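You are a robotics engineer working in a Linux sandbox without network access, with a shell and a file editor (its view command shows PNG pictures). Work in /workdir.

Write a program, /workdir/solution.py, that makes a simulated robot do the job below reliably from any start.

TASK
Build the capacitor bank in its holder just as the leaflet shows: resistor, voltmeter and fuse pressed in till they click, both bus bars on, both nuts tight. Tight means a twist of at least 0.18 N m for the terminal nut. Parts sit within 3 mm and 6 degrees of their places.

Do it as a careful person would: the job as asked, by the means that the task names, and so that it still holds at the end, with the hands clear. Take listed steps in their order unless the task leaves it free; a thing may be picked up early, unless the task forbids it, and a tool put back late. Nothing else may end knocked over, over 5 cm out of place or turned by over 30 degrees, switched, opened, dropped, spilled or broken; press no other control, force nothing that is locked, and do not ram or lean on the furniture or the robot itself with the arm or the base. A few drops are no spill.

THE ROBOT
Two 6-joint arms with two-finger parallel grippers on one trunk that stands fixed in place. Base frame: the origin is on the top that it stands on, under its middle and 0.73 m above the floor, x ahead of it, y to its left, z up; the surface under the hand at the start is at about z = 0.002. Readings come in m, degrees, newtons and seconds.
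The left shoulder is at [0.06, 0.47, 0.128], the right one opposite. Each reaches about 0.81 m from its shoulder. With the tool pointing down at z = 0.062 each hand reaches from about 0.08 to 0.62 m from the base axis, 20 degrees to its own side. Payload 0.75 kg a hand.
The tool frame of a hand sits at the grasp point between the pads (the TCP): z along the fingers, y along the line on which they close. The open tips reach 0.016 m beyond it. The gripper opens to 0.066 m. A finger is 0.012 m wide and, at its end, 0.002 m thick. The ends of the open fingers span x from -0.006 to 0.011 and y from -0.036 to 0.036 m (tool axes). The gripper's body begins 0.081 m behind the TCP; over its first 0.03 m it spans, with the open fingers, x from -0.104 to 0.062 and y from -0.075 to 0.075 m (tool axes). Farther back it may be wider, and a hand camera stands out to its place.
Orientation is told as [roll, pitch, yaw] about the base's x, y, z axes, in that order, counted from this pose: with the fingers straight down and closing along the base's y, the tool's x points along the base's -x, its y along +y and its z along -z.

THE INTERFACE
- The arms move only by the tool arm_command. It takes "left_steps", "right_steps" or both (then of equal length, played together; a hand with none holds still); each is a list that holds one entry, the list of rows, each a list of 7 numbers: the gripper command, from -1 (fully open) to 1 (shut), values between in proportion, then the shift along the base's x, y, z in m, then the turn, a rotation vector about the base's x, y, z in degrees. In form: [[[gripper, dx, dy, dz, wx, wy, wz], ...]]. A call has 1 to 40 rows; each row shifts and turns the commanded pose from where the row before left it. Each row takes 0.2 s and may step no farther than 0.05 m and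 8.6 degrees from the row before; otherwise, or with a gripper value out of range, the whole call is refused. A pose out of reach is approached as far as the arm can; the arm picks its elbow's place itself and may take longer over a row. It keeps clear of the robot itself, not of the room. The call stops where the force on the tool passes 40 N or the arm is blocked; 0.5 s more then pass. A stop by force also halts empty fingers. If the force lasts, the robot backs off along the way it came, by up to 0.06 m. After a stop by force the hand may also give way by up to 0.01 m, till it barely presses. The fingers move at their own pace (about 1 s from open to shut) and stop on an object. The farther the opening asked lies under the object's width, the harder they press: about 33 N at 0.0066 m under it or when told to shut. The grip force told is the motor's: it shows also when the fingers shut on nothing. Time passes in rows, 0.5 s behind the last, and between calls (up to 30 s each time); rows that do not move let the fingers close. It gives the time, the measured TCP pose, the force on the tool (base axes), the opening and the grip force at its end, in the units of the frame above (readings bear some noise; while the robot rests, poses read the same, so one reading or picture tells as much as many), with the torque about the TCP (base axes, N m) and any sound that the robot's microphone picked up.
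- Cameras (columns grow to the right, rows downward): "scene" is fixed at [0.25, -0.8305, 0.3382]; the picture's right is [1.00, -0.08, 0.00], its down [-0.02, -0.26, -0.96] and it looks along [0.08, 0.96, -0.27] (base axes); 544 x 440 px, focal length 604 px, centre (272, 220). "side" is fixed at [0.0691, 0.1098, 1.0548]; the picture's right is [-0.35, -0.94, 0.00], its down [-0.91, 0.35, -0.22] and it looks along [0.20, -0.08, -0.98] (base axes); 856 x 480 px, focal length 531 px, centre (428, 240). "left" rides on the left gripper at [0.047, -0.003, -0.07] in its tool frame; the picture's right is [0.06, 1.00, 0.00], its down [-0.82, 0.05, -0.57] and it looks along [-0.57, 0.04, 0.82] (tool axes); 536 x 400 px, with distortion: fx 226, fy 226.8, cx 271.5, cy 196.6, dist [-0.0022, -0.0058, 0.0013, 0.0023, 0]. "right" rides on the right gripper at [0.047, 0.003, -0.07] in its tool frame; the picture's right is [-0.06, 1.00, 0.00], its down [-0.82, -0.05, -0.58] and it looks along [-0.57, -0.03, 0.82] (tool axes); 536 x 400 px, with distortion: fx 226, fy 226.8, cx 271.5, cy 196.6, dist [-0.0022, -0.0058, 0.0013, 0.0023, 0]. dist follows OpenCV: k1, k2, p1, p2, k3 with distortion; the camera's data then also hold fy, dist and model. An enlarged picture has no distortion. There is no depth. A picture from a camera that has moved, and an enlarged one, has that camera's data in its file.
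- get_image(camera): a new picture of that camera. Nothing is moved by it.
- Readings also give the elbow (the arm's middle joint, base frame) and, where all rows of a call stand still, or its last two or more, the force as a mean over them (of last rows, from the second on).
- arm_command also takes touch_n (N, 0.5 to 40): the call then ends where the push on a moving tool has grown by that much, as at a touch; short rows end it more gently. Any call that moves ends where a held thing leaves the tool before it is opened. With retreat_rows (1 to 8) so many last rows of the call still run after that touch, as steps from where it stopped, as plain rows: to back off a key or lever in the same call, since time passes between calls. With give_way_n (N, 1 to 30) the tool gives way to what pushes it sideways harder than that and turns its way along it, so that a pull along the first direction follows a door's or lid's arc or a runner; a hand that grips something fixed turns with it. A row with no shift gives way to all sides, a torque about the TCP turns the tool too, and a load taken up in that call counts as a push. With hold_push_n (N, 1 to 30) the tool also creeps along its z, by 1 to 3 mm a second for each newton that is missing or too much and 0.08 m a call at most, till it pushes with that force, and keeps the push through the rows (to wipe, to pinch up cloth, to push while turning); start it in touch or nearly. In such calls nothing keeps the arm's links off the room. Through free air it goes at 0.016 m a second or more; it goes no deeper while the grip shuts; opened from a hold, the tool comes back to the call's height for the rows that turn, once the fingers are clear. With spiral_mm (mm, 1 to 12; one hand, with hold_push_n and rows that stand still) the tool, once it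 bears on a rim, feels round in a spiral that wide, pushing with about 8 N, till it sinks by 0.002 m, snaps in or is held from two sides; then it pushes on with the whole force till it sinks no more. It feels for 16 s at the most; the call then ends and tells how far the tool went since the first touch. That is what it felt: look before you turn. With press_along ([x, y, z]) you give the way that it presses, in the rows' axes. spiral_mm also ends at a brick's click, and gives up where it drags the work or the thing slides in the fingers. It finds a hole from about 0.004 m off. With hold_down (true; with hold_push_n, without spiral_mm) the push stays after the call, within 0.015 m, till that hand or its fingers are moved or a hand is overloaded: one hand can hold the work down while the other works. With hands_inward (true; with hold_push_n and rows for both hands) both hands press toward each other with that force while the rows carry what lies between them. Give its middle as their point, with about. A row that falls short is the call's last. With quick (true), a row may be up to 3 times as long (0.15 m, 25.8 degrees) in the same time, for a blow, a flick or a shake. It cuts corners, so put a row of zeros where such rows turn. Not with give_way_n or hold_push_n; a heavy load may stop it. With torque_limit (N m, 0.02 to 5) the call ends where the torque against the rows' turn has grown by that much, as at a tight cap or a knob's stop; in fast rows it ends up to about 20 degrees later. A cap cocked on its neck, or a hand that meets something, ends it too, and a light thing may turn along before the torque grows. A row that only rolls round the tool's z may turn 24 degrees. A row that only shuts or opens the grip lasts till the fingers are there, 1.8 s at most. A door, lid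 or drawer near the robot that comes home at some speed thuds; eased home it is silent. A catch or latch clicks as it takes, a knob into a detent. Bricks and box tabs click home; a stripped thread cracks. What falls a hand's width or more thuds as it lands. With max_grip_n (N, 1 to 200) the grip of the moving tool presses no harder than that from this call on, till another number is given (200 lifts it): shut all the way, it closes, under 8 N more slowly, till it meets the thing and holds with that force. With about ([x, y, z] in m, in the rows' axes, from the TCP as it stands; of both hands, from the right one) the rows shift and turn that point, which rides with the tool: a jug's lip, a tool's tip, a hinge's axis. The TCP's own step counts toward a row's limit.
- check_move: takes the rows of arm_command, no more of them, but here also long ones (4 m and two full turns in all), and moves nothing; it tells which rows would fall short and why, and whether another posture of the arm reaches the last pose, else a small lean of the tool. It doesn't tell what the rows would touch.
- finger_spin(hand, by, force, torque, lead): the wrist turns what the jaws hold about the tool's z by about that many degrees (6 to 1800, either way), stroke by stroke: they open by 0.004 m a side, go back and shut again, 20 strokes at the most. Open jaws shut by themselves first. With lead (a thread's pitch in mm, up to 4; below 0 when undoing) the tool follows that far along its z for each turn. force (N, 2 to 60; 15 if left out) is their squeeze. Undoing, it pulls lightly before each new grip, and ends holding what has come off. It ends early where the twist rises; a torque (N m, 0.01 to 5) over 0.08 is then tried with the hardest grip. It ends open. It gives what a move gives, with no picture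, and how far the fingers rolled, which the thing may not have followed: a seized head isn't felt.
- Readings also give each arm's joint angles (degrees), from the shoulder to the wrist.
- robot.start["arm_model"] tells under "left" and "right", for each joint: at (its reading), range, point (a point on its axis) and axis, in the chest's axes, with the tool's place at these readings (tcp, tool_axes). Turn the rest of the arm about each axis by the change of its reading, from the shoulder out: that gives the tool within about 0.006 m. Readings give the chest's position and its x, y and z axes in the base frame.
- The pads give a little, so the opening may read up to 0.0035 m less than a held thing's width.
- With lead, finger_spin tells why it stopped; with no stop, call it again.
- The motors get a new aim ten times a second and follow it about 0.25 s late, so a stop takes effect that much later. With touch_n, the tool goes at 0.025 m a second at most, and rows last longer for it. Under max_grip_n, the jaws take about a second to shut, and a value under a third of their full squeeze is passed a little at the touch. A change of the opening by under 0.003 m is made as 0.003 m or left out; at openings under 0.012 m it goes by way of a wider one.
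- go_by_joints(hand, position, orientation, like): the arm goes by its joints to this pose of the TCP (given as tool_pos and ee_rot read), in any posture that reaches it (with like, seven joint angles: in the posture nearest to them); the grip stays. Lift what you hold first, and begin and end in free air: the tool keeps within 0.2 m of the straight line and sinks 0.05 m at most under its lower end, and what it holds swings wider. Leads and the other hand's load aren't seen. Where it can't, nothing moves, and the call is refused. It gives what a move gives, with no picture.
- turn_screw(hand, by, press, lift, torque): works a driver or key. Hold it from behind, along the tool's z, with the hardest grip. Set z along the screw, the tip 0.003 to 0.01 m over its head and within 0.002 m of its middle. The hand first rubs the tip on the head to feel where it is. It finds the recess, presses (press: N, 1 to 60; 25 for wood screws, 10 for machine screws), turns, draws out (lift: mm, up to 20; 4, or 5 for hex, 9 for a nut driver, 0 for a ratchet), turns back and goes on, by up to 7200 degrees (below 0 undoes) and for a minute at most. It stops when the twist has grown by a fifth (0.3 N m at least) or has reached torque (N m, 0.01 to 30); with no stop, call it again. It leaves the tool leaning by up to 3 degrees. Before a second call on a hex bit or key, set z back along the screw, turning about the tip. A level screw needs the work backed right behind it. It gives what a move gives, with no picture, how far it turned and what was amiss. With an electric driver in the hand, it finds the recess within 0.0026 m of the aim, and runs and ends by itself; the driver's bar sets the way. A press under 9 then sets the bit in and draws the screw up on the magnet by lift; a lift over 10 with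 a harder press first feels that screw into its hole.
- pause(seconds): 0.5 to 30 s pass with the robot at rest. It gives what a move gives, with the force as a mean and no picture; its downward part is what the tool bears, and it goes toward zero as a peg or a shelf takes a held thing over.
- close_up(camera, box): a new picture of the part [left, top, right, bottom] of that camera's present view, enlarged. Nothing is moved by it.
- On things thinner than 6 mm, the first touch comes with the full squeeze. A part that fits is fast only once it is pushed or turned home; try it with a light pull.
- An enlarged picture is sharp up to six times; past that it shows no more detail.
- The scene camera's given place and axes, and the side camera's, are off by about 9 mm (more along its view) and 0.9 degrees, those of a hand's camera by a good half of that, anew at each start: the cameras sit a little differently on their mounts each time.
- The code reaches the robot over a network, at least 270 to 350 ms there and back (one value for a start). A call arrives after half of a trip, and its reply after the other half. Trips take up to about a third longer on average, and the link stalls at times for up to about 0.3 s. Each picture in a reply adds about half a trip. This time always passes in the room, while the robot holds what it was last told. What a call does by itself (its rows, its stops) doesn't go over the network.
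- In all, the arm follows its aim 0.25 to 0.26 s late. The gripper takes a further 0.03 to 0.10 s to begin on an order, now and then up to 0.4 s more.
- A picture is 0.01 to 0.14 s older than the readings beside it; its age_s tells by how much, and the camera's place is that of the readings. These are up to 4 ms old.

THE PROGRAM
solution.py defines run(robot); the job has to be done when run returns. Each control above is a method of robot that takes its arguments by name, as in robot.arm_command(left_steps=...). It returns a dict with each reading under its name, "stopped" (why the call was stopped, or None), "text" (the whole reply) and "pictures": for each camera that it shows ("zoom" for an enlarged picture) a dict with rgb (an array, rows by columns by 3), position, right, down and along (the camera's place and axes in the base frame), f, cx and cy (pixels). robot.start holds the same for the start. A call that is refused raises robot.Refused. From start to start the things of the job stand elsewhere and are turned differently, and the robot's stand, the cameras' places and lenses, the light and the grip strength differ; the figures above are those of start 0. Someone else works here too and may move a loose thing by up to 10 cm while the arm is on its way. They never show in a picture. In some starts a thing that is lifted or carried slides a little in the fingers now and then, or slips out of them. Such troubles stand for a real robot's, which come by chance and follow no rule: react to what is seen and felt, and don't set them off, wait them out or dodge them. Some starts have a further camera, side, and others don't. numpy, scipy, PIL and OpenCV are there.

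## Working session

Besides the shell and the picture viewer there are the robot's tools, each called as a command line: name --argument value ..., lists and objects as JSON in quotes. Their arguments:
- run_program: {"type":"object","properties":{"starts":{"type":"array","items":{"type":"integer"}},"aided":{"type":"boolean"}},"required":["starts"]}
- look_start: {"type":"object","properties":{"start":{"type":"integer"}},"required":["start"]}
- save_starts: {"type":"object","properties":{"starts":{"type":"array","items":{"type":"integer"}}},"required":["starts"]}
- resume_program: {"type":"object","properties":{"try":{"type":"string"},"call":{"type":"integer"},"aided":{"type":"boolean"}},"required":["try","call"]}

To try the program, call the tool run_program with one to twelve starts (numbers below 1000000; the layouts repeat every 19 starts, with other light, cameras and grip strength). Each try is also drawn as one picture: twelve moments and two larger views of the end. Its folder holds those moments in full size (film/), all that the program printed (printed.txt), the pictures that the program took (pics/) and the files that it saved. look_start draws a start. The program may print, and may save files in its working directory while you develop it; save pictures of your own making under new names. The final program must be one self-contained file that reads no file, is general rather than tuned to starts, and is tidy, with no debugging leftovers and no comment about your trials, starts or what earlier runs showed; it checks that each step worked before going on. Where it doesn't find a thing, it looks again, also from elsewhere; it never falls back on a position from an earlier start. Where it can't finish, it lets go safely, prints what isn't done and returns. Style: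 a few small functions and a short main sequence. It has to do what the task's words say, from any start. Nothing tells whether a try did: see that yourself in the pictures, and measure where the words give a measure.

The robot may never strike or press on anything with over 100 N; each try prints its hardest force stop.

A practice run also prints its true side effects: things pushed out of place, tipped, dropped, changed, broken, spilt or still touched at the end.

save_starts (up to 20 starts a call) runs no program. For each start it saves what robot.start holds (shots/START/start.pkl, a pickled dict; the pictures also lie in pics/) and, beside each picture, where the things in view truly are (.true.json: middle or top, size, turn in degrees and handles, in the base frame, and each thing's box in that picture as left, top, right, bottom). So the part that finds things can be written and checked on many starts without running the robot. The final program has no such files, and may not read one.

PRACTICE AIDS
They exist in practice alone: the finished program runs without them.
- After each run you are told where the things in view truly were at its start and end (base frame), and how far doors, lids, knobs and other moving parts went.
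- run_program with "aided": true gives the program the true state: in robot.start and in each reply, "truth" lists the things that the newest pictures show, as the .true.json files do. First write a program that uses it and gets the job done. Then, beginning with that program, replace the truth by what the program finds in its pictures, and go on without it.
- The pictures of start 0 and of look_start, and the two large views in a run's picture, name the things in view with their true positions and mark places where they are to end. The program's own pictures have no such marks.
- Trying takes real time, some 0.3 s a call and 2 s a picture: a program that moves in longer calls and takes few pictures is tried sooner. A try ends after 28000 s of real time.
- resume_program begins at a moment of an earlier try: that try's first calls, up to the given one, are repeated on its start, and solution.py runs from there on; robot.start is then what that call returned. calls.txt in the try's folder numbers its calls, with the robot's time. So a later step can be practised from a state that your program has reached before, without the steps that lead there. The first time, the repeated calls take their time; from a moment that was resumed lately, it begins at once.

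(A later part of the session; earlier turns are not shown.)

```bash
cd /workdir; cat src/s2_fit.py src/s3_kinematics.py
```

```text
# ---------------------------------------------------------------- fitting shapes to pictures

def features(rgb):
    """Two hue components and a weak brightness: shading and colour casts change them little."""
    r, g, b = np.moveaxis(np.asarray(rgb, np.float32), -1, 0)
    total = r + g + b + 24
    return np.stack([(r - g) / total, ((r + g) / 2 - b) / total, 0.2 * np.log(total)], -1)


class View:
    """An undistorted picture and the pose of its camera."""

    def __init__(self, picture, camera):
        self.rgb, self.camera = picture["rgb"], camera
        self.f, self.centre = picture["f"], np.array([picture["cx"], picture["cy"]])
        self.size = np.array(self.rgb.shape[1::-1])
        self.features = features(cv2.GaussianBlur(self.rgb.astype(np.float32), (0, 0), 0.8))

    def project(self, points):
        local = carry(inv(self.camera), points)
        return self.f * local[..., :2] / np.maximum(local[..., 2:], 1e-3) + self.centre - PIXEL

    def rays(self, pixels):
        pixels = np.atleast_2d(pixels)
        return np.c_[(pixels + PIXEL - self.centre) / self.f, np.ones(len(pixels))] @ self.camera[:3, :3].T

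    def on_level(self, pixels, z):
        rays = self.rays(pixels)
        return self.camera[:3, 3] + rays * (z - self.camera[2, 3]) / np.minimum(rays[:, 2:], -1e-3)

    def inside(self, pixels, margin=2):
        return np.all((pixels >= margin) & (pixels < self.size - margin - 1), axis=-1)

    def sample(self, pixels):
        grid = np.asarray(pixels, np.float32).reshape(len(pixels), -1, 2)
        return cv2.remap(self.features, grid, None, cv2.INTER_LINEAR, borderMode=cv2.BORDER_REPLICATE)

    def cast(self, pixels, scene):
        """Paint, depth and index in the scene of what each pixel should show ("" and -1: the ground)."""
        paints = np.full(len(pixels), "", "U8")
        depths, owners = np.full(len(pixels), np.inf), np.full(len(pixels), -1)
        rays = self.rays(pixels)
        for owner, (shape, T) in enumerate(scene):
            eye, local = carry(inv(T), self.camera[:3, 3]), rays @ T[:3, :3]
            to_camera = inv(self.camera) @ T
            for paint, corners, planes in shape.solids:
                seen = carry(to_camera, corners)
                near = np.arange(len(pixels))
                if seen[:, 2].min() > 1e-3:
                    outline = self.f * seen[:, :2] / seen[:, 2:] + self.centre
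                    near = np.flatnonzero(np.all((pixels > outline.min(0) - 2) & (pixels < outline.max(0) + 2), 1))
                if len(near):
                    slope = local[near] @ planes[:, :3].T
                    t = -(planes[:, :3] @ eye + planes[:, 3]) / np.where(slope == 0, 1e-12, slope)
                    enter, leave = np.where(slope < 0, t, 0).max(1), np.where(slope < 0, np.inf, t).min(1)
                    hit = (enter < leave) & (enter < depths[near])
                    paints[near[hit]], depths[near[hit]], owners[near[hit]] = paint, enter[hit], owner
        return paints, depths, owners


PIXEL = 0.5
PAINT_FEATURES = {paint: features(rgb) for paint, rgb in PAINTS.items()}
PAINT_LOOKS = {paint: features([rgb, SHEENS.get(paint, rgb)]) for paint, rgb in PAINTS.items()}


def edge_normals(view, T, points, tangents):
    pixels = view.project(carry(T, points))
    along = view.project(carry(T, points + 1e-4 * tangents)) - pixels
    return pixels, along[:, ::-1] * (1, -1) / np.maximum(norm(along), 1e-9)[:, None]


def outline(view, shape, T, others, most=700):
    """The shape's edge points that part two paints in this view: points, tangents, inner and outer paint."""
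    sight = shape.edges[:, :3] - carry(inv(T), view.camera[:3, 3])
    edges = shape.edges[(sight * shape.edges[:, 6:9]).sum(1) * (sight * shape.edges[:, 9:12]).sum(1) < 0]
    edges = edges[view.inside(view.project(carry(T, edges[:, :3])), 4)]
    edges = edges[::len(edges) // (2 * most) + 1]
    points, tangents = edges[:, :3], edges[:, 3:6]
    pixels, normals = edge_normals(view, T, points, tangents)
    outward = view.project(carry(T, points + 1e-4 * (edges[:, 6:9] + edges[:, 9:12]))) - pixels
    sign = np.sign((outward * normals).sum(1))[:, None]
    probes = np.vstack([pixels + step * sign * normals for step in (-2.5, -0.4, 0.4, 2.5)])
    paints, depths, _ = (a.reshape(4, -1) for a in view.cast(probes, [(shape, T)] + others))
    own = np.array([shape.solids[int(i)][0] for i in edges[:, 12]], "U8")
    depth = carry(inv(view.camera) @ T, points)[:, 2]
    keep = ((paints[0] == own) & (paints[1] == own) & (paints[2] != own) & (paints[2] == paints[3])
            & (paints[2] != "any") & (depths[1] > depth - 0.006) & (depths[2] > depth - 0.001))
    return points[keep], (tangents * sign)[keep], own[keep], paints[2][keep]


def find_edges(view, T, edges, reach):
    """Where the expected step of colour lies across each edge point: offset (px), strength, pixels, normals."""
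    points, tangents, inner, outer = edges
    pixels, normals = edge_normals(view, T, points, tangents)
    steps = np.arange(-int(reach) - 2, int(reach) + 3)
    profile = view.sample(pixels[:, None] + steps[:, None] * normals[:, None])
    change = profile[:, :-2] - profile[:, 2:]
    behind = np.array([PAINT_FEATURES.get(paint, seen) for paint, seen in zip(outer, profile[:, -1])])
    looks = np.array([PAINT_LOOKS[paint] for paint in inner])
    wanted = looks - behind[:, None]
    wanted[np.isin(inner, ("black", "finger")) & (outer == ""), :, 2] = -0.15
    scores = np.einsum("nsk,nlk->lns", change, wanted / np.maximum(norm(wanted), 0.05)[..., None] ** 2)
    score = np.maximum(scores[0], scores[1] * np.exp(-(norm(profile[:, :-2] - looks[:, 1:]) / 0.15) ** 2))
    peaks = (score[:, 1:-1] >= score[:, :-2]) & (score[:, 1:-1] >= score[:, 2:])
    ranked = np.where(peaks, np.minimum(score[:, 1:-1], 0.5), 0) * np.exp(-0.7 * (steps[2:-2] / reach) ** 2)
    best, rows = ranked.argmax(1) + 1, np.arange(len(points))
    a, b, c = (score[rows, best + k] for k in (-1, 0, 1))
    offset = steps[best + 1] + np.clip(0.5 * (a - c) / np.minimum(a - 2 * b + c, -1e-6), -0.5, 0.5)
    return offset, np.clip((b - 0.06) / 0.12, 0, 1) * (ranked.max(1) > 0), pixels, normals


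def fit(views, shape, T, spread, reach, others=(), prior=None):
    """Move a shape onto its edges in the views, searching up to reach (m) away.

    spread: how far (3 x m, 3 x rad, in its own axes) it may lie from the prior pose.
    Returns the pose, the share of its outline that was found, and the information matrix.
    """
    prior, stiffness = T if prior is None else prior, np.diag(1 / np.square(spread))
    scales = [view.f / max(carry(inv(view.camera), T[:3, 3])[2], 0.08) for view in views]
    for stage, shrink in enumerate((1, 0.7, 0.45, 0.25, 0.12, 0, 0)):
        if stage in (0, 2, 5):
            outlines = [outline(view, shape, T, list(others)) for view in views]
        found = []
        for view, edges, scale in zip(views, outlines, scales):
            if len(edges[0]):
                span = np.clip(reach * scale * shrink, 3, 60)
                offset, strength, pixels, normals = find_edges(view, T, edges, span)
                found.append((view, edges[0], pixels + offset[:, None] * normals, normals, strength, span))
        if not found:
            return T, 0.0, np.zeros((6, 6))
        for _ in range(3):
            error = twist(inv(prior) @ T)
            information, pull, share = np.zeros((6, 6)), -stiffness @ error, []
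            for view, points, targets, normals, strength, span in found:
                miss = ((targets - view.project(carry(T, points))) * normals).sum(1)
                weight = strength / (1 + (miss / (0.3 * span)) ** 2) ** 2 / (span * 0.7) ** 2
                slopes = edge_slopes(view, T, points, normals)
                information += slopes.T @ (weight[:, None] * slopes)
                pull += slopes.T @ (weight * miss)
                share.append(strength * (np.abs(miss) < 1.5))
            step = np.linalg.solve(information + stiffness, pull)
            T = T @ pose(step[:3], step[3:])
    return T, float(np.concatenate(share).mean()), information


def edge_slopes(view, T, points, normals):
    """How each edge point moves across its edge (px) with a small motion of the shape in its own axes."""
    to_camera = inv(view.camera) @ T
    local = carry(to_camera, points)
    across = np.c_[normals, -(normals * local[:, :2]).sum(1) / local[:, 2]] * (view.f / local[:, 2:])
    across = across @ to_camera[:3, :3]
    return np.c_[across, np.cross(points, across)]


# ---------------------------------------------------------------- the arms' joints (degrees)

LINKS = [("z", (0, 0, 0)), ("y", (0, 0, 0)), ("y", (0.06, 0, 0.3)), ("z", (0, 0, 0.3)), ("y", (0, 0, 0)),
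         ("z", (0, 0, 0.1997))]
LINK_POSES = [pose(shift) for _, shift in LINKS]
WAIST_RANGES = {"left": (-75, 100), "right": (-100, 75)}
OTHER_RANGES = [(-95, 66), (31, 146), (-110, 110), (8, 122), (-165, 165)]


def link_frames(shoulder, joints):
    frames = [pose(shoulder)]
    for k, (axis, _) in enumerate(LINKS):
        frames.append(frames[-1] @ LINK_POSES[k] @ spin(axis, joints[..., k]))
    return frames[1:]


def tool_at(shoulder, joints):
    return link_frames(shoulder, joints)[-1]


def joints_for(shoulder, tool):
    """The joint angles, elbow up, that put the tool there; out of reach the elbow comes out straight."""
    wrist = tool[..., :3, 3] - LINKS[5][1][2] * tool[..., :3, 2] - shoulder
    (offset, _, rise), fore = LINKS[2][1], LINKS[3][1][2]
    upper, crook = np.hypot(offset, rise), np.arctan2(offset, rise)
    bend = np.arccos(np.clip((norm(wrist) ** 2 - upper ** 2 - fore ** 2) / (2 * upper * fore), -1, 1))
    lean = np.arctan2(norm(wrist[..., :2]), wrist[..., 2]) - np.arctan2(np.sin(bend), upper / fore + np.cos(bend))
    waist, lift, elbow = heading(wrist), (lean - crook) / DEG, (bend + crook) / DEG
    R = spin("y", -lift - elbow) @ spin("z", -waist) @ tool
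    return np.stack([waist, lift, elbow, heading(R[..., 2]), np.arccos(np.clip(R[..., 2, 2], -1, 1)) / DEG,
                     heading(R[..., 2, :] * (-1, 1, 1, 1))], -1)


def lag_range(joints):
    """How far the aim of each joint lies from its reading: the sag, less and plus the friction."""
    lift, fore = joints[1] * DEG, (joints[1] + joints[2]) * DEG
    hand = tool_at(np.zeros(3), np.r_[0, joints[1:]])[0, 2]
    sag = -np.array([0, 0.83 * np.sin(lift + 0.2) + 0.66 * np.sin(fore) + 0.26 * hand,
                     0.45 * np.sin(fore) + 0.18 * hand, 0, 0, 0])
    friction = np.array([0.1, 0.1 + 0.45 * abs(sag[1]), 0.27, 0.12, 0.16, 0.1])
    return sag - friction, sag + friction
```

```bash
cd /workdir; cat src/s4_arm.py src/s5_calibration.py
```

```text
# ---------------------------------------------------------------- an arm with its gripper and camera

DOWN = np.diag([-1.0, 1, -1, 1])
FULL_OPENING = 0.066


def camera_pose(picture):
    axes = Rotation.from_matrix(np.array([picture["right"], picture["down"], picture["along"]]).T)
    return pose(picture["position"], axes.as_rotvec())


class Arm:
    """Poses and joint angles are the true ones, as far as the calibration (offsets, mount) knows them."""

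    def __init__(self, robot, name):
        self.robot, self.name = robot, name
        self.shoulder = carry(pose(robot.start["chest position"]), robot.start["arm_model"][name]["point"][1])
        self.lens = robot.start["pictures"][name]
        self.offsets, self.grip, self.clicks = np.zeros(6), -1.0, 0
        self.take(robot.start)
        self.mount = inv(self.tool) @ camera_pose(self.lens)

    def take(self, reply, aim=None):
        """Note the readings of a reply. Without a known aim, the joints are taken to rest at their sag."""
        turn = Rotation.from_euler("xyz", reply[self.name + "_ee_rot"], degrees=True).as_rotvec()
        self.read = joints_for(self.shoulder, pose(reply[self.name + "_tool_pos"], turn) @ DOWN)
        self.opening, self.reply = reply[self.name + "_grip_width"], reply
        self.aim = self.read + np.mean(lag_range(self.read), 0) if aim is None else aim
        self.clicks += "snap" in reply["text"]

    @property
    def limits(self):
        return np.array([WAIST_RANGES[self.name]] + OTHER_RANGES).T + self.offsets

    def margins(self, joints):
        return np.minimum(joints - self.limits[0], self.limits[1] - joints)

    @property
    def joints(self):
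        return self.read + self.offsets

    @property
    def tool(self):
        return tool_at(self.shoulder, self.joints)

    def command(self, aims, rest, **options):
        """Lead the joints' aim through these angles, then stand still for some rows."""
        poses = tool_at(self.shoulder, np.vstack([self.aim] + list(aims) + [aims[-1]] * rest))
        rows = np.c_[np.full(len(poses) - 1, self.grip), np.diff(poses[:, :3, 3], axis=0),
                     twist(poses[1:] @ inv(poses[:-1]))[:, 3:] / DEG]
        for first in range(0, len(rows), 40):
            reply = self.robot.arm_command(**{self.name + "_steps": [rows[first:first + 40].tolist()]}, **options)
            if reply["stopped"] or "out of reach" in reply["text"]:
                return self.take(reply)
        self.take(reply, aims[-1])

    def follow(self, path, rest=2, pace=0.04, **options):
        """Move through these joint angles in free air, leading each joint by its sag and friction."""
        here, lag, aims = self.joints, self.aim - self.read, []
        for goal in np.clip(path, *self.limits):
            steps = np.linspace(here, goal, 9)
            poses = tool_at(self.shoulder, steps)
            moves = twist(inv(poses[:-1]) @ poses[1:])
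            rows = int(8 * max(norm(moves[:, :3]).max() / pace, norm(moves[:, 3:]).max() / (7 * DEG))) + 1
            for joints in np.linspace(here, goal, rows + 1)[1:]:
                lag = np.clip(lag + (goal - here) / rows, *lag_range(joints))
                aims.append(joints - self.offsets + lag)
            here = goal
        self.command(aims, rest, **options)
        self.aim = self.read + np.clip(self.aim - self.read, *lag_range(self.read))
        return not self.reply["stopped"]

    def correction(self, joints, target, points):
        """The change of elbow and wrist that brings these points of the tool to where the target pose has them.

        Waist and shoulder stay, since they start with a jerk.
        """
        def miss(angles):
            tool = tool_at(self.shoulder, angles)
            gaps = (carry(tool, points) - carry(target, points)) * (1, 1, 0.5) / np.sqrt(len(points))
            return np.r_[gaps.ravel() / MM, 0.3 * twist(inv(target) @ tool)[3:] / DEG]

        error = miss(joints)
        slopes = np.array([(miss(joints + 0.1 * step) - error) / 0.1 for step in np.eye(6)[2:]]).T
        return np.r_[0, 0, np.linalg.lstsq(slopes, -error, rcond=None)[0]]

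    def poised(self, target, points, height):
        """The joint angles this high over the target from which elbow and wrist alone can reach it."""
        joints = self.reachable(target)
        for _ in range(2):
            joints = joints + self.correction(joints, raised(target, height), points)
        return joints

    def relax(self, joints=slice(None)):
        """Take the load off these joints, so that they rest in the middle of their friction."""
        aim = self.aim.copy()
        aim[joints] = (self.read + np.mean(lag_range(self.read), 0))[joints]
        self.command([aim], 0)

    def trim(self, target, points):
        """A short step toward the target; returns by how much the points stayed higher than meant."""
        step = 0.85 * self.correction(self.joints, target, points)
        meant = carry(tool_at(self.shoulder, self.joints + step), points)[:, 2].mean()
        self.command(np.linspace(self.aim, self.aim + step, int(abs(step).max() / 0.8) + 2)[1:], 1)
        return carry(self.tool, points)[:, 2].mean() - meant

    def miss(self, target, points):
        """How far these points of the tool lie beside (at most) and over (at most) their places."""
        gaps = carry(self.tool, points) - carry(target, points)
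        return norm(gaps[:, :2]).max(), gaps[:, 2].mean()

    def open_to(self, opening):
        """Choose the opening for the next moves."""
        self.grip = float(np.clip(1 - 2 * opening / FULL_OPENING, -1, 1))
        return opening

    def set_opening(self, opening):
        self.open_to(opening)
        self.command([self.aim], 1)

    def view(self, points=None):
        """A picture, enlarged around these points of the room if any are given."""
        size = np.array(self.lens["rgb"].shape[1::-1])
        middle, scale = size / 2, 1.0
        if points is not None:
            local = carry(inv(self.tool @ self.mount), points)
            pixels = self.lens["f"] * local[:, :2] / np.maximum(local[:, 2:], 0.02) + (self.lens["cx"], self.lens["cy"])
            low, high = np.clip([pixels.min(0), pixels.max(0)], 0, size)
            scale = np.clip(((high - low + 16) / size).max(), 0.2, 1)
            middle = np.clip((low + high) / 2, scale * size / 2, size - scale * size / 2)
        corners = np.r_[middle - scale * size / 2, middle + scale * size / 2].round().astype(int)
        reply = self.robot.close_up(camera=self.name, box=corners.tolist())
        return View(reply["pictures"]["zoom"], self.tool @ self.mount)

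    def fingers(self):
        return finger_shape(self.opening / MM, 1.5), self.tool

    def reachable(self, tool):
        """Joint angles for this pose, leaning the tool about its grasp point as far as the reach demands."""
        outward = tool[:3, 3] - self.shoulder
        axis = np.cross(tool[:3, 2], outward)
        for lean in np.arange(0, 60, 0.5):
            turn = pose(turn=axis / norm(axis) * lean * DEG)
            joints = joints_for(self.shoulder, pose(tool[:3, 3]) @ turn @ pose(-tool[:3, 3]) @ tool)
            if joints[2] >= self.limits[0, 2] and joints[4] <= self.limits[1, 4]:
                break
        return joints.clip(*self.limits)


# ---------------------------------------------------------------- finding the holder and calibrating the arms on it

class Trouble(Exception):
    """A step that could not be done."""


def aimed(arm, point, distance, outward=0, sideways=0, roll=0):
    """The joint angles from which the hand's camera sees the point, with the tool leaning and rolled so."""
    bearing = flat(*point, heading(point - arm.shoulder))
    return arm.reachable(bearing @ spin("y", -outward) @ spin("x", sideways) @ spin("z", roll) @ DOWN
                         @ pose((-0.02, 0, -distance)))


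PARKING = np.array([0.26, 0, 0.17])


def is_parked(arm):
    return norm(arm.tool[:3, 3] - arm.shoulder - PARKING) < 0.05


def park(arm):
    """Take the hand up and out of the other one's way."""
    if not is_parked(arm):
        arm.follow([arm.reachable(raised(arm.tool, max(0.2 - arm.tool[2, 3], 0))),
                    arm.reachable(pose(arm.shoulder + PARKING) @ DOWN)], 0)


def from_above(view, height, step):
    """The view laid out on a level: its features, which cells it sees, and the cells' places."""
    xs, ys = np.arange(-0.06, 0.66, step), np.arange(-0.62, 0.62, step)
    places = np.stack(np.broadcast_arrays(xs[:, None], ys[None], height), -1)
    pixels = view.project(places)
    return view.sample(pixels), view.inside(pixels).astype(np.float32), places


def find_holder(view, others):
    """The holder's pose and found share, from where the pattern of its plate and sockets matches best."""
    def contrast(light, seen):
        fine, coarse = (cv2.GaussianBlur(light * seen, (0, 0), s) / (cv2.GaussianBlur(seen, (0, 0), s) + 1e-3)
                        for s in (1.5, 7))
        return np.tanh((fine - coarse) / 0.06) * seen

    colours, seen, places = from_above(view, PLATE_TOP, 2 * MM)
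    picture, guesses = contrast(colours[..., 2], seen), []
    cells = np.stack(np.meshgrid(*[np.arange(-180, 181, 2)] * 2, 0, indexing="ij"), -1)[:, :, 0]
    for yaw in range(-130, -49, 4):
        x, y, _ = np.moveaxis(carry(spin("z", -yaw), cells), -1, 0)
        pattern = np.where((abs(x) < 155) & (y > -82) & (y < 38), 0.12, 0).astype(np.float32)
        pattern[np.hypot(x - 85, y - FRONT_ROW) < 13] = -0.12
        for middle, length, width in ((-85, 29, 11.5), (0, 28, 17)):
            pattern[abs(np.maximum(abs(x - middle) - length, abs(y - FRONT_ROW) - width) + 2.5) < 2.5] = -0.12
        pattern = contrast(pattern, np.ones_like(pattern))
        match = cv2.filter2D(picture, -1, pattern / np.sum(pattern ** 2), borderType=cv2.BORDER_CONSTANT)
        guesses.append((match.max(), *places.reshape(-1, 3)[match.argmax()], yaw))
    return max((fit_holder(view, flat(*guess[1:]), others) for guess in sorted(guesses)[-4:]), key=lambda f: f[1])


def fit_holder(view, guess, others):
    spread = [0.03] * 3 + [0.1] * 3
    return fit([view], HOLDER, fit([view], HOLDER, guess, spread, 0.015, others)[0], spread, 0.005, others)


def sighting(view, T, information):
    """A fitted pose as the camera saw it, and the matrix that scales its errors to their spread."""
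    spread = np.linalg.inv(information + 0.01 * np.eye(6)) + np.diag(np.repeat([0.2 * MM, 0.12 * DEG], 3) ** 2)
    return inv(view.camera) @ T, np.linalg.cholesky(np.linalg.inv(spread)).T


def adjust(arms, told, holder, sightings):
    """Set the arms' joint offsets and camera mounts to what explains the sightings; returns the holder's pose."""
    spread = np.r_[np.tile([1.2, 0.8, 0.8, 2.5, 1.2, 3] + [4 * MM] * 3 + [0.4 * DEG] * 3, 2), 0.05, 0.05, 10]

    def apply(x):
        for arm, mount, own in zip(arms, told, (x * spread)[:24].reshape(2, 12)):
            arm.offsets, arm.mount = own[:6], pose(own[6:9], own[9:]) @ mount
        dx, dy, turn = (x * spread)[24:]
        return flat(holder[0, 3] + dx, holder[1, 3] + dy, PLATE_TOP, heading(holder[:, 0]) + turn)

    def errors(x):
        place, misses = apply(x), []
        for arm, read, seen, scale in sightings:
            chain = np.eye(4) if read is None else inv(place) @ tool_at(arm.shoulder, read + arm.offsets)
            misses.append(scale @ twist(chain @ arm.mount @ seen))
        return np.concatenate(misses + [x])

    return apply(least_squares(errors, np.zeros(27), loss="soft_l1", f_scale=2, max_nfev=30).x)


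def calibrate(arms):
    """Show the holder to each hand's camera from many sides; returns the holder's pose."""
    told, sightings, holder = [arm.mount for arm in arms], [], None
    looks = [(30, 0.24, 10, 0, 60), (30, 0.18, 10, 0, 140), (80, 0.17, 0, 0, 90), (70, 0.17, 15, 25, 30),
             (-30, 0.18, 35, 0, -20), (60, 0.16, 10, -25, -80), (50, 0.15, 5, 0, -140), (110, 0.15, 0, 0, -60),
             (60, 0.26, 40, 0, 0)]
    for arm in arms:
        views, side = [], np.sign(arm.shoulder[1])
        for y, x in itertools.product((0.03, 0.15), (0.35, 0.25, 0.45)):
            if holder is None:
                arm.follow([aimed(arm, np.array([x, side * y, 0]), 0.28, 10, 0, side * 55)])
                found, share, _ = find_holder(arm.view(), [arm.fingers()])
                holder = found if share > 0.5 else None
        if holder is None:
            raise Trouble("the holder was not found")
        for along, distance, outward, sideways, roll in looks:
            point = carry(holder, (-side * along * MM, -0.025, 0))
            arm.follow([aimed(arm, point, distance, outward, side * sideways, side * roll)])
            views.append(view := arm.view())
            found, share, information = fit_holder(view, holder, [arm.fingers()])
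            if share < 0.6:
                found, share, information = find_holder(view, [arm.fingers()])
            if share >= 0.6:
                sightings.append((arm, arm.read, *sighting(view, found, information)))
                holder = adjust(arms, told, holder, sightings)
        if sum(seen[0] is arm for seen in sightings) < 5:
            raise Trouble("the holder could not be seen well enough")
        for view in views:
            view.camera = arm.mount
        found, share, information = fit(views, finger_shape(arm.opening / MM), np.eye(4),
                                        [2 * MM] * 3 + [0.2 * DEG] * 3, 0.005)
        if share > 0.6:
            sightings.append((arm, None, *sighting(views[0], found, information)))
            holder = adjust(arms, told, holder, sightings)
        park(arm)
    return holder
```

```bash
cd /workdir; cat src/s6_bench.py src/s7_planner.py
```

```text
# ---------------------------------------------------------------- the parts, their places and what stands in the way

PAD_TIP = np.array([3.3, 0, 16.7]) * MM
ROUND = range(0, 360, 15)
UPRIGHT, ON_SIDE, ABOUT_FACE = np.eye(4), spin("x", 90), spin("z", 180)


class Kind:
    """A kind of part. Lengths are given in mm.

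    pinches: (point, frame whose y is the closing line, width); passes: how far the fingertips may pass the point;
    places: (x, y, z, yaw) in the holder; entry: how deep it goes into or onto its place.
    """

    def __init__(self, name, pinches, passes, places, entry, flips, rests=(UPRIGHT,), any_yaw=False, pad=PAD_TIP):
        self.name, self.shape, self.entry, self.any_yaw = name, SHAPES[name], entry * MM, any_yaw
        self.places = [flat(x * MM, y * MM, z * MM, yaw) for x, y, z, yaw in places]
        self.rests = [raised(rest, -carry(rest, self.shape.corners)[:, 2].min()) for rest in rests]
        options = [(pose(np.array(point) * MM) @ frame @ spin("y", pitch) @ DOWN @ pose((0, 0, depth * MM) - pad),
                    width * MM, 1 - depth / max(passes))
                   for (point, frame, width), pitch, depth in itertools.product(pinches, range(-180, 180, 10), passes)]
        options = [option for option in options if any(from_the_top(rest @ option[0]) for rest in rests)]
        self.grasps, self.widths, self.shallow = map(np.array, zip(*options))
        low, high = self.shape.corners.min(0), self.shape.corners.max(0)
        self.middle, self.size = (low + high) / 2, high - low
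        self.bounds = lattice(low, high, 0.03)
        self.lookalikes = pose(self.middle * (1, 0, 1)) @ np.array([UPRIGHT, *flips]) @ pose(-self.middle * (1, 0, 1))
        self.paint, self.is_long = self.shape.solids[0][0], self.size[0] > 0.1
        self.level = 0.004 if self.is_long else carry(self.rests[-1], self.middle)[2] + 0.003


def lattice(low, high, spacing):
    axes = [np.linspace(a, b, int(np.ceil((b - a) / spacing)) + 1) for a, b in zip(low, high)]
    return np.array(list(itertools.product(*axes)))


def from_the_top(tools):
    """Whether a hand comes from above and closes along the level."""
    return (tools[..., 2, 2] < -0.48) & (np.abs(tools[..., 2, 1]) < 0.2)


def around(point, widths, frame=UPRIGHT):
    return [(point, frame @ spin("z", yaw), width) for yaw, width in widths.items()]


KINDS = {kind.name: kind for kind in [
    Kind("resistor", around((0, 0, 14.5), {0: 15, 90: 50, 180: 15, 270: 50})
         + around((0, 0, 11), {0: 22, 180: 22}, ON_SIDE), (0.5, 3, 5), [(-85, FRONT_ROW, 0, 0)], 6.7,
         [spin(axis, 180) for axis in "xyz"], (UPRIGHT, ON_SIDE)),
    Kind("voltmeter", around((0, 0, 15), {0: 26, 90: 48, 180: 26, 270: 48}), (3, 5.5), [(0, FRONT_ROW, 0, 0)], 6.7,
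         [ABOUT_FACE]),
    Kind("fuse", around((0, 0, 21), dict.fromkeys(ROUND, 18)), (2.5, 6), [(85, FRONT_ROW, 0, 0)], 11.8,
         [spin("x", 180)], (UPRIGHT, ON_SIDE), any_yaw=True),
    Kind("can", around((0, 0, 42), dict.fromkeys(ROUND, 40)), (8,), [(x, 0, 0, 0) for x in RINGS], 14,
         spin("z", range(10, 360, 10))),
    Kind("black bar", around((-27, 0, 16), {0: 12, 180: 12}), (7,), [(-27, -10, 63.3, 0)], 11.7, [ABOUT_FACE]),
    Kind("red bar", around((-27, 0, 16), {0: 12, 180: 12}), (7,), [(27, 10, 63.3, 180)], 11.7, [ABOUT_FACE]),
    Kind("nut", around((0, 0, 11.5), dict.fromkeys(ROUND, 27.5)), (6,), [(*at, 66.3, 0) for at in POSTS.values()],
         8.7, [], any_yaw=True, pad=PAD_TIP * (0, 1, 1)),
]}


def levelled(T):
    """The pose turned the least about its origin so that one of its axes is upright."""
    axis = np.abs(T[2, :3]).argmax()
    up = T[:3, axis] * np.sign(T[2, axis])
    return pose(T[:3, 3]) @ pose(turn=np.cross(up, (0, 0, 1))) @ pose(-T[:3, 3]) @ T


class Part:
    def __init__(self, kind, T):
        self.kind, self.pose, self.place = kind, T, None

    @property
    def middle(self):
        return carry(self.pose, self.kind.middle)

    @property
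    def bottom(self):
        return carry(self.pose, self.kind.shape.corners)[:, 2].min()


def hand_points(opening):
    """Points on the fingers, then on the gripper's rail, camera, bracket and wrist, in the tool's frame."""
    finger = [(x, y, 16.7 - back) for back in (0, 8, 17, 27, 39, 51)
              for x in (-3 - 0.45 * back, 3.3, 9.6 + 0.32 * back) for y in (0, 2.5 + 0.42 * back)]
    finger = np.array(finger) * MM + (0, opening / 2, 0)
    return np.vstack([finger, finger * (1, -1, 1), HAND_BODY])


HAND_BODY = np.vstack([lattice((-24, -75, -68), (24, 75, -68), 30), lattice((42, -10, -64), (55, 10, -64), 20),
                       lattice((63, -10, -76), (63, 10, -76), 20), lattice((-96, -24, -86), (-56, 24, -86), 25),
                       lattice((-106, -24, -106), (-106, 24, -106), 25),
                       lattice((-40, -40, -220), (40, 40, -140), 80)]) * MM


def distances(points, block):
    """How far the points lie outside a block: (pose, half size, whether it is round about its z)."""
    T, half, is_round = block
    over = np.abs(carry(inv(T), points)) - half
    if is_round:
        over = np.stack([norm(over[..., :2] + half[:2]) - half[0], over[..., 2]], -1)
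    return norm(np.maximum(over, 0)) + np.minimum(over.max(-1), 0)


def slab(foot, low, high):
    """The room of a leaflet whose foot runs along y at this x and which leans back."""
    middle = pose((foot, (low + high) / 2, 0)) @ spin("y", 28) @ pose((0.1, 0, 0.1))
    return middle, np.array([0.1, (high - low) / 2, 0.21]), False


class Bench:
    """What is known of the table: the holder, the parts, and the room that belongs to other things."""

    def __init__(self, arms, holder):
        self.arms, self.holder, self.parts = arms, holder, []
        self.lost, self.failed_looks = None, []

    def missing(self):
        return [kind for kind in KINDS.values() if sum(part.kind is kind for part in self.parts) < len(kind.places)]

    def forget(self, part):
        self.parts.remove(part)
        self.lost = part.middle

    def scene(self, without=None):
        return [(HOLDER, self.holder)] + [(p.kind.shape, p.pose) for p in self.parts if p is not without]

    def obstacles(self, without=None):
        y, low, high = self.holder[1, 3], -0.8, 0.8
        for beside in [part.middle[1] for part in self.parts if part.middle[0] > LEAFLET_FOOT - 0.005]:
            low, high = (low, min(high, beside - 0.05)) if beside > y else (max(low, beside + 0.05), high)
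        fixed = [slab(LEAFLET_FOOT, low, high), slab(0.39, y + 0.42, 1), slab(LEAFLET_FOOT, -1, y - 0.38),
                 (pose((0.3, y + 0.75, 0)), np.array([0.3, 0.25, 0.1]), False),
                 (pose((0.4, y - 0.63, 0)), np.array([0.2, 0.25, 0.04]), False),
                 (np.eye(4), np.array([0.055, 0.055, 1]), True)]
        fixed += [(pose((0.06, side * 0.47, 0)), np.array([0.095, 0.095, 0.17]), True) for side in (-1, 1)]
        return fixed + [(T @ pose(middle), half, is_round) for shape, T in self.scene(without)
                        for middle, half, is_round in shape.blocks]

    def free_places(self, kind):
        taken = [part.place for part in self.parts if part.kind is kind]
        return [k for k in range(len(kind.places)) if k not in taken]


LEAFLET_FOOT = 0.515


def clearance(points, obstacles, floor=-1.0, most=0.04):
    """The least distance of each set of points (last but one axis) from the obstacles that rise above the floor."""
    least = np.full(points.shape[:-1], most)
    cloud = points.reshape(-1, 3)
    low, high = cloud.min(0), cloud.max(0)
    for block in obstacles:
        T, half, _ = block
        extent = np.abs(T[:3, :3]) @ half
        if T[2, 3] + extent[2] > floor + MM and np.all(np.abs(T[:3, 3] - (low + high) / 2) < extent + (high - low) / 2 + most):
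            near = np.all(np.abs(points - T[:3, 3]) < extent + most, axis=-1)
            least[near] = np.minimum(least[near], distances(points[near], block))
    return least.min(-1)


# ---------------------------------------------------------------- choosing arms, grasps and stops on the way

def approach_opening(width):
    return np.minimum(width + 0.016, FULL_OPENING)


def grasp_costs(arms, kind, T, floor, obstacles, fitting):
    """For each arm and grasp, how awkward it is to hold a part at this pose; fitting: it is being put in its place."""
    tools = T @ kind.grasps
    lean = np.arccos(np.clip(-tools[:, 2, 2], -1, 1)) / DEG
    costs = np.full((len(arms), len(tools)), np.inf)
    usable = from_the_top(tools) & (lean < (3 if fitting and kind.name == "nut" else 90))
    for width in np.unique(kind.widths[usable]):
        chosen = np.flatnonzero(usable & (kind.widths == width))
        points = carry(tools[chosen], hand_points(width + 0.008 if fitting else approach_opening(width)))
        heights = points[..., 2] - floor
        cost = 5 * np.exp(-clearance(points, obstacles, floor) / (4 * MM)) + 0.5 * kind.shallow[chosen]
        cost += (lean[chosen] / (25 if fitting else 45)) ** 2 + 0.3 * (width > 0.045)
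        cost += np.exp((1.5 * MM - heights.min(1).clip(-0.01)) / (0.5 * MM))
        cost += np.exp((0.012 - heights[:, -len(HAND_BODY):].min(1)) / 0.005)
        for own, arm in zip(costs, arms):
            joints = joints_for(arm.shoulder, raised(tools[chosen], 0.025))
            margins = arm.margins(joints) / (2.5, 5, 7, 8, 4, 8)
            margins[:, 4] = np.minimum(margins[:, 4], (joints[:, 4] - 20) / 10)
            own[chosen] = np.where(margins.min(1) > 0.4, cost + 2 * np.exp(-margins.clip(0)).sum(1), np.inf)
    return costs


def stops(bench, kind, obstacles):
    """Roomy poses on the table between the arms at which a part can be set down to be taken anew."""
    mat_edge = bench.holder[0, 3] - 0.145
    poses = []
    for band in (-0.1, 0, 0.1):
        spots = lattice((0.11, band - 0.04, 0), (0.29, band + 0.04, 0), 0.02)
        dislike = 0.1 * norm(spots - (0.18, 0, 0)) + 0.015 * (np.abs(spots[:, 0] - mat_edge) < 0.03)
        for rest, yaw in itertools.product(kind.rests, range(0, 360, 30)):
            turned = spin("z", yaw) @ rest
            turned[:2, 3] -= carry(turned, kind.middle)[:2]
            room = clearance(spots[:, None] + carry(turned, kind.bounds), obstacles, 0.002, 0.05)
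            best = np.argmax(room - dislike)
            if room[best] > 0.01:
                poses.append(pose(spots[best]) @ turned)
    return poses


Move = collections.namedtuple("Move", "cost part arm grasp width goal place")


def plan(bench, part):
    """The first move of the easiest way to bring the part to a free place; place is None for a stop on the table."""
    arms, kind, obstacles = bench.arms, part.kind, bench.obstacles(part)
    goals = [(bench.holder @ kind.places[k] @ spin("z", yaw), k) for k in bench.free_places(kind)
             for yaw in (ROUND if kind.any_yaw else [0])]
    goals += [(T, None) for T in stops(bench, kind, obstacles)]
    costs = np.array([grasp_costs(arms, kind, T, 0 if k is None else T[2, 3] + 0.0067 * (kind.name != "nut"), obstacles,
                                  k is not None) for T, k in goals], np.float32)
    final = np.array([k is not None for _, k in goals])
    rest = np.where(final, 0, np.inf)
    for _ in range(3):
        onward = (costs + rest[:, None, None]).min(0) + 1.5
        rest = np.where(final, 0, (costs + onward).min((1, 2)))
    totals = grasp_costs(arms, kind, part.pose, part.bottom, obstacles, False) + costs + rest[:, None, None] + 1.5
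    goal, arm, grasp = np.unravel_index(totals.argmin(), totals.shape)
    return Move(totals.min(), part, arms[arm], kind.grasps[grasp], kind.widths[grasp], *goals[goal])
```

```bash
cd /workdir; cat src/s8_finder.py src/s9_handling.py
```

```text
# ---------------------------------------------------------------- finding the parts

def evidence(colours, paint):
    """How much each colour looks like this paint."""
    if paint == "black":
        return -colours[..., 2] - 0.5 * norm(colours[..., :2])
    a, b = PAINT_FEATURES[paint][:2] / norm(PAINT_FEATURES[paint][:2])
    return colours[..., :2] @ (a, b) - 1.5 * np.abs(colours[..., :2] @ (-b, a))


def uncovered(view, scene):
    """Which pixels show none of the known things, the holder's plate and rings apart."""
    mask = np.ones(view.rgb.shape[:2], np.uint8)
    for shape, T in scene:
        for paint, corners, _ in shape.solids:
            if paint not in ("plate", "wall", "rim"):
                cv2.fillConvexPoly(mask, cv2.convexHull(view.project(carry(T, corners)).astype(np.int32)), 0)
    return cv2.erode(mask, np.ones((5, 5), np.uint8))


def spots(view, kind, scene, allowed, most):
    """Where on the table patches of the part's paint and size stand out: (point, yaws to try)."""
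    step = 2 * MM
    colours, seen, places = from_above(view, kind.level, step)
    seen *= cv2.remap(uncovered(view, scene), view.project(places).astype(np.float32), None, cv2.INTER_NEAREST)
    length, width = kind.size[:2] / step
    like = np.where(seen > 0, evidence(colours, kind.paint), -1).astype(np.float32)
    like = cv2.morphologyEx(like, cv2.MORPH_CLOSE, np.ones((int(0.8 * width) | 1,) * 2, np.uint8))
    like = cv2.morphologyEx(like + 2 - 2 * seen, cv2.MORPH_TOPHAT, np.ones((int(width + 16) | 1,) * 2, np.uint8))
    like = 0.15 * np.tanh(like / 0.15) * seen
    best, turns = np.zeros_like(like), np.zeros_like(like)
    cells = np.stack(np.meshgrid(*[np.arange(-int(length / 2) - 4, int(length / 2) + 5)] * 2, 0, indexing="ij"), -1)
    for yaw in range(0, 180, 3) if kind.is_long else [0]:
        x, y, _ = np.abs(np.moveaxis(carry(spin("z", -yaw), cells[:, :, 0]), -1, 0))
        core = (x < length / 2) & (y < width / 2) if kind.is_long else np.hypot(x, y) < (length + width) / 4
        flank = cv2.dilate(core.astype(np.uint8), np.ones((7, 7), np.uint8)) > core
        match = cv2.filter2D(like, -1, core / core.sum() - 0.5 * flank / flank.sum(), borderType=cv2.BORDER_CONSTANT)
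        best, turns = np.maximum(best, match), np.where(match > best, yaw, turns)
    steep = view.camera[2, 3] > 0.7 * norm(places[..., :2] - view.camera[:2, 3])
    best *= allowed(places) & steep
    for _ in range(most):
        cell = np.unravel_index(best.argmax(), best.shape)
        if best[cell] > 0.02:
            yield places[cell], turns[cell] + np.array([0, 180]) if kind.is_long else np.array(ROUND)
        best[norm(places - places[cell]) < 0.012 + kind.size[0] / 2] = 0


def likest(view, kind, guesses, scene, reach):
    """Of these poses, each shifted by up to reach (m), the one that explains the colours best, and its correlation."""
    corners = [view.project(carry(T, kind.shape.corners)) for T in guesses]
    middle = carry(guesses[0], kind.middle)
    per_mm = view.f * MM / carry(inv(view.camera), middle)[2]
    cell = max(1, per_mm * (1.5 if kind.is_long or kind.name == "can" else 0.7))
    low = np.min(corners, (0, 1)) - 7 * per_mm
    mask = np.zeros((((np.max(corners, (0, 1)) + 7 * per_mm - low) / cell).astype(int) + 1)[::-1], np.uint8)
    cv2.fillConvexPoly(mask, cv2.convexHull(((np.vstack(corners) - low) / cell).astype(np.int32)), 1)
    mask = cv2.dilate(mask, np.ones((int(10 * per_mm / cell) | 1,) * 2, np.uint8))
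    pixels = np.argwhere(mask)[:, ::-1] * cell + low
    inside = view.inside(pixels)
    free = uncovered(view, scene)[tuple(pixels[inside].astype(int).T[::-1])] > 0
    if free.sum() < 0.5 * len(pixels):
        return guesses[0], 0.0
    pixels = pixels[inside][free]
    steps = np.arange(-round(reach / MM * per_mm / cell), round(reach / MM * per_mm / cell) + 1) * cell
    shifts = np.array(list(itertools.product(steps, steps)))
    seen = view.sample(pixels + shifts[:, None])
    paints = np.array([view.cast(pixels, [(kind.shape, T)])[0] for T in guesses])
    drawn = np.tile(np.median(seen[len(shifts) // 2][(paints == "").mean(0) > 0.5], 0), paints.shape + (1,))
    for paint in {solid[0] for solid in kind.shape.solids}:
        drawn[paints == paint] = PAINT_FEATURES[paint]
    seen, drawn = ((a - a.mean(1, keepdims=True)).reshape(len(a), -1) for a in (seen, drawn))
    match = (drawn @ seen.T) / (norm(drawn)[:, None] * norm(seen) + 1e-9)
    guess, shift = np.unravel_index(match.argmax(), match.shape)
    moved = view.on_level(view.project(middle) + shifts[shift], middle[2])[0]
    return pose(moved - middle) @ guesses[guess], match.max()


def resting(kind, point, yaws, rests):
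    """The poses of a part that rests on the table with its middle over this point."""
    poses = np.array([spin("z", yaw) @ rest for rest in rests
                      for yaw in (yaws[:1] if kind.any_yaw and abs(rest[2, 2]) > 0.9 else yaws)])
    poses[:, :3, 3] += np.c_[point[:2] - carry(poses, kind.middle)[:, :2], np.full(len(poses), MM)]
    return poses


def recognise(view, kind, point, yaws, scene):
    """The pose of a part of this kind near the point, its correlation and the found share of its outline."""
    T, match = likest(view, kind, resting(kind, point, yaws, kind.rests), scene, 0.005 + 0.2 * min(kind.size[0], 0.05))
    T, share, _ = fit([view], kind.shape, T, ON_TABLE, 0.004, scene)
    return T, match, share


def viewpoint(bench, kind, T):
    """An arm and its joint angles for a clear, slanting look at a part; long parts are seen from their side."""
    middle, tilts = carry(T, kind.middle), np.array([-35, -20, 0, 35])
    backs = np.array([pose((-0.015, 0, -0.125 / np.cos(tilt * DEG))) for tilt in tilts])
    tools = (pose(middle) @ spin("z", ROUND)[:, None] @ spin("y", tilts) @ DOWN @ backs).reshape(-1, 4, 4)
    eyes = carry(tools, bench.arms[0].mount[:3, 3])
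    sights = (eyes - middle) / norm(eyes - middle)[:, None]
    cost = np.abs(np.arccos(sights[:, 2]) - 0.35)
    if kind.is_long or kind.name == "resistor":
        cost = 5 * (0.45 - np.abs(np.cross(sights, T[:3, 0])[:, 2])).clip(0) - np.abs(tools[:, :3, 1] @ T[:3, 0])
    obstacles = bench.obstacles()
    cost += 2 * np.exp(-clearance(middle + sights[:, None] * np.arange(0.02, 0.12, 0.01)[:, None], obstacles) / 0.01)
    cost += 10 * np.exp(-clearance(carry(tools, hand_points(FULL_OPENING)), obstacles) / 0.008)
    cost += sum(np.exp(-norm(eyes - eye) / 0.04) for eye in bench.failed_looks)
    options = []
    for arm in bench.arms:
        joints = joints_for(arm.shoulder, tools)
        effort = np.abs(joints - arm.joints).max(1) / 300 + 0.3 * is_parked(arm)
        options += zip(np.where(arm.margins(joints).min(1) > 0, cost + effort, np.inf), [arm] * len(tools), joints)
    return min(options, key=lambda option: option[0])


def examine(bench, kind, T):
    """Take a close look at what may be a part, and note it if it is one."""
    cost, arm, joints = viewpoint(bench, kind, T)
    if cost > 8:
        return
    travel(bench, arm, joints, hand_points(arm.open_to(FULL_OPENING)))
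    middle, scene = carry(T, kind.middle), bench.scene() + [arm.fingers()]
    view = arm.view(None if kind.is_long else middle + lattice(*[[side * (0.012 + kind.size.max() / 2)] * 3 for side in (-1, 1)], 1))
    near = spots(view, kind, scene, lambda p: norm(p - middle) < 0.13, 1) if kind.is_long else [(middle, np.array(ROUND))]
    for point, yaws in near:
        T, _, _ = recognise(view, kind, point, yaws, scene)
        T, match = likest(view, kind, T @ kind.lookalikes, scene, 0.001)
        T, share, _ = fit([view], kind.shape, T, ON_TABLE, 0.003, scene)
        if share > 0.65 and match > 0.45:
            return bench.parts.append(Part(kind, T))
    bench.failed_looks.append(view.camera[:3, 3])


def glimpses(bench, arm, joints, wide):
    """What looks like the missing parts in a picture from there: (score, kind, pose)."""
    def allowed(places):
        x, y = places[..., 0], places[..., 1] - bench.holder[1, 3]
        return (x > 0.03) & (x < np.where(np.abs(y) < 0.11, LEAFLET_FOOT, 0.6)) & (wide | (y > -0.37) & (y < 0.45))

    travel(bench, arm, joints, hand_points(arm.open_to(FULL_OPENING)))
    view, scene, found = arm.view(), bench.scene() + [arm.fingers()], []
    for kind in bench.missing():
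        for point, yaws in spots(view, kind, scene, allowed, 2 + len(kind.places)):
            T, match, share = recognise(view, kind, point, yaws, scene)
            found.append((match + share, kind, T))
    return found


def searches(bench):
    """Rounds of looks: first around the place where a part was lost, then over the whole table in several ways."""
    def over(x, y, roll=0):
        arm = bench.arms[int(y < 0)]
        return arm, arm.reachable(flat(x, y, 0.27, roll) @ DOWN)

    if bench.lost is not None:
        arm = bench.arms[int(bench.lost[1] < 0)]
        yield [(arm, aimed(arm, bench.lost * (1, 1, 0), 0.27, 0, 0, roll)) for roll in (-45, 45)]
    for rows in (((0.11, 0.2), (0.28, 0.2), (0.44, 0.18)), ((0.44, 0.3), (0.36, 0.06), (0.2, 0.08), (0.22, 0.36))):
        yield [over(x, side * y) for side in (1, -1) for x, y in rows[::side]]
    yield [over(x, side * y, -side * 90) for side in (1, -1) for x in (0.18, 0.4) for y in (0.04, 0.2, 0.38)]


def find_parts(bench):
    """Look till every part is known."""
    for count, looks in enumerate(searches(bench)):
        if not bench.missing():
            break
        found = [glimpse for arm, joints in looks for glimpse in glimpses(bench, arm, joints, count != 0 or bench.lost is not None)]
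        tried = []
        for score, kind, T in sorted(found, key=lambda f: (f[0] < 1.25, -f[1].size.max(), -f[0])):
            middle = carry(T, kind.middle)
            known = [distances(middle, (p.pose @ pose(p.kind.middle), p.kind.size / 2, False)) < 0.003 for p in bench.parts]
            known += [other is kind and norm(middle - point) < 0.015 for other, point in tried]
            if score > 0.9 and kind in bench.missing() and not any(known):
                examine(bench, kind, T)
                tried.append((kind, middle))
    bench.lost = None


# ---------------------------------------------------------------- picking up, carrying and setting down

TRAVEL_HEIGHT = 0.105
IN_HAND, ON_TABLE = [3 * MM] * 3 + [4 * DEG] * 3, [4 * MM] * 3 + [4 * DEG] * 3
TIPS = PAD_TIP + lattice((-0.004, -0.01, 0), (0.004, 0.01, 0), 0.02)


def aloft(arm, tool, points):
    """Joint angles over this pose at which all these points of the tool are at the height for travel."""
    for _ in range(2):
        tool = raised(tool, max(TRAVEL_HEIGHT - carry(tool, points)[:, 2].min(), 0))
        joints = arm.reachable(tool)
        tool = tool_at(arm.shoulder, joints)
    return joints


def travel(bench, arm, end, points, without=None):
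    """Go up, then over to these joint angles on the first way that keeps these points of the tool clear."""
    def room(way):
        joints = np.vstack([np.linspace(a, b, 12) for a, b in zip(way, way[1:])])
        return clearance(carry(tool_at(arm.shoulder, joints), points), obstacles, most=0.015).min()

    park(bench.arms[arm is bench.arms[0]])
    start, obstacles = aloft(arm, arm.tool, points), bench.obstacles(without)
    higher = [arm.reachable(raised(tool_at(arm.shoulder, joints), 0.04)) for joints in (start, end)]
    ways = [[start, end], [start, *higher, end]]
    for x, y in ((0.28, 0.15), (0.24, 0.25), (0.3, 0.05)):
        turning = arm.reachable(pose((x, y * np.sign(arm.shoulder[1]), 0.18)) @ DOWN)
        ways.append([start, np.r_[turning[:5], start[5] + turning[0] - start[0]].clip(*arm.limits),
                     np.r_[turning[:5], end[5] + turning[0] - end[0]].clip(*arm.limits), end])
    if not arm.follow(max(ways, key=room), pace=0.03):
        raise Trouble("the hand met something on its way")


def come_down(arm, target, points, height):
    """Go to this height over the target, ending with a sinking elbow and the shoulder at rest."""
    arm.follow([arm.reachable(raised(target, height + 0.018)), arm.poised(target, points, height + 0.007),
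                arm.poised(target, points, height)], rest=1, pace=0.012)
    arm.relax(slice(2))


def look_at(arm, bench, part, reach=0.006):
    """Fit a part anew from where the hand is."""
    shape = part.kind.shape
    view = arm.view(carry(part.pose, part.kind.bounds * 1.2))
    T, share, _ = fit([view], shape, part.pose, ON_TABLE, reach, bench.scene(part) + [arm.fingers()])
    if share < 0.5:
        bench.forget(part)
        raise Trouble(f"the {part.kind.name} is not where it was")
    part.pose = T


def pick(bench, move):
    """Take the part and lift it; returns its pose in the tool's frame."""
    arm, part = move.arm, move.part
    hand = hand_points(arm.open_to(approach_opening(move.width)))
    travel(bench, arm, aloft(arm, part.pose @ move.grasp @ pose((0, 0, -0.07)), hand), hand, part)
    expected = part.middle
    look_at(arm, bench, part, 0.01)
    if norm(part.middle - expected) > 0.008:
        raise Trouble("the part has moved")
    arm.follow([arm.reachable(part.pose @ move.grasp @ pose((0, 0, -0.045)))])
    look_at(arm, bench, part)
    target = part.pose @ move.grasp
    come_down(arm, target, TIPS, 0.005)
    for height in (0.0015, 0):
        arm.trim(raised(target, height), TIPS)
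    arm.set_opening(0)
    if abs(arm.opening + 0.0015 - move.width) > 0.004:
        raise Trouble("the fingers missed the part")
    held = inv(arm.tool) @ part.pose
    arm.follow([arm.reachable(raised(arm.tool, 0.025))], pace=0.01)
    return in_hand(arm, part.kind, held)


def in_hand(arm, kind, held):
    """Where the held part lies in the tool's frame."""
    view = arm.view(carry(arm.tool @ held, kind.bounds * 1.1))
    T, share, _ = fit([view], kind.shape, arm.tool @ held, IN_HAND, 0.005, [arm.fingers()])
    if share < 0.4:
        raise Trouble("the part is not in the hand")
    return inv(arm.tool) @ T


def carry_over(bench, move, held):
    arm = move.arm
    points = np.vstack([hand_points(arm.opening), carry(held, move.part.kind.bounds)])
    travel(bench, arm, aloft(arm, move.goal @ inv(held), points), points, move.part)
    return in_hand(arm, move.part.kind, held)


def let_go(bench, move, held):
    """Open, draw back and see where the part stands."""
    arm, part = move.arm, move.part
    part.pose = arm.tool @ held
    arm.set_opening(min(move.width + 0.01, FULL_OPENING))
    arm.follow([arm.reachable(arm.tool @ pose((0, 0, -0.045)))], pace=0.012)
    look_at(arm, bench, part)


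def lower(arm, target, points, heights):
    """Step down through these heights over the target till something bears the part."""
    held_up = 0
    for height in heights:
        held_up = max(held_up + arm.trim(raised(target, height), points), 0)
        if held_up > 0.006 + 0.01 * (height > 0.002):
            break


def set_down(bench, move, held):
    arm = move.arm
    target, points = move.goal @ inv(held), carry(held, move.part.kind.bounds)
    come_down(arm, target, points, 0.009)
    lower(arm, target, points, np.arange(0.005, -0.013, -0.0025))
    arm.relax()
    let_go(bench, move, held)
```

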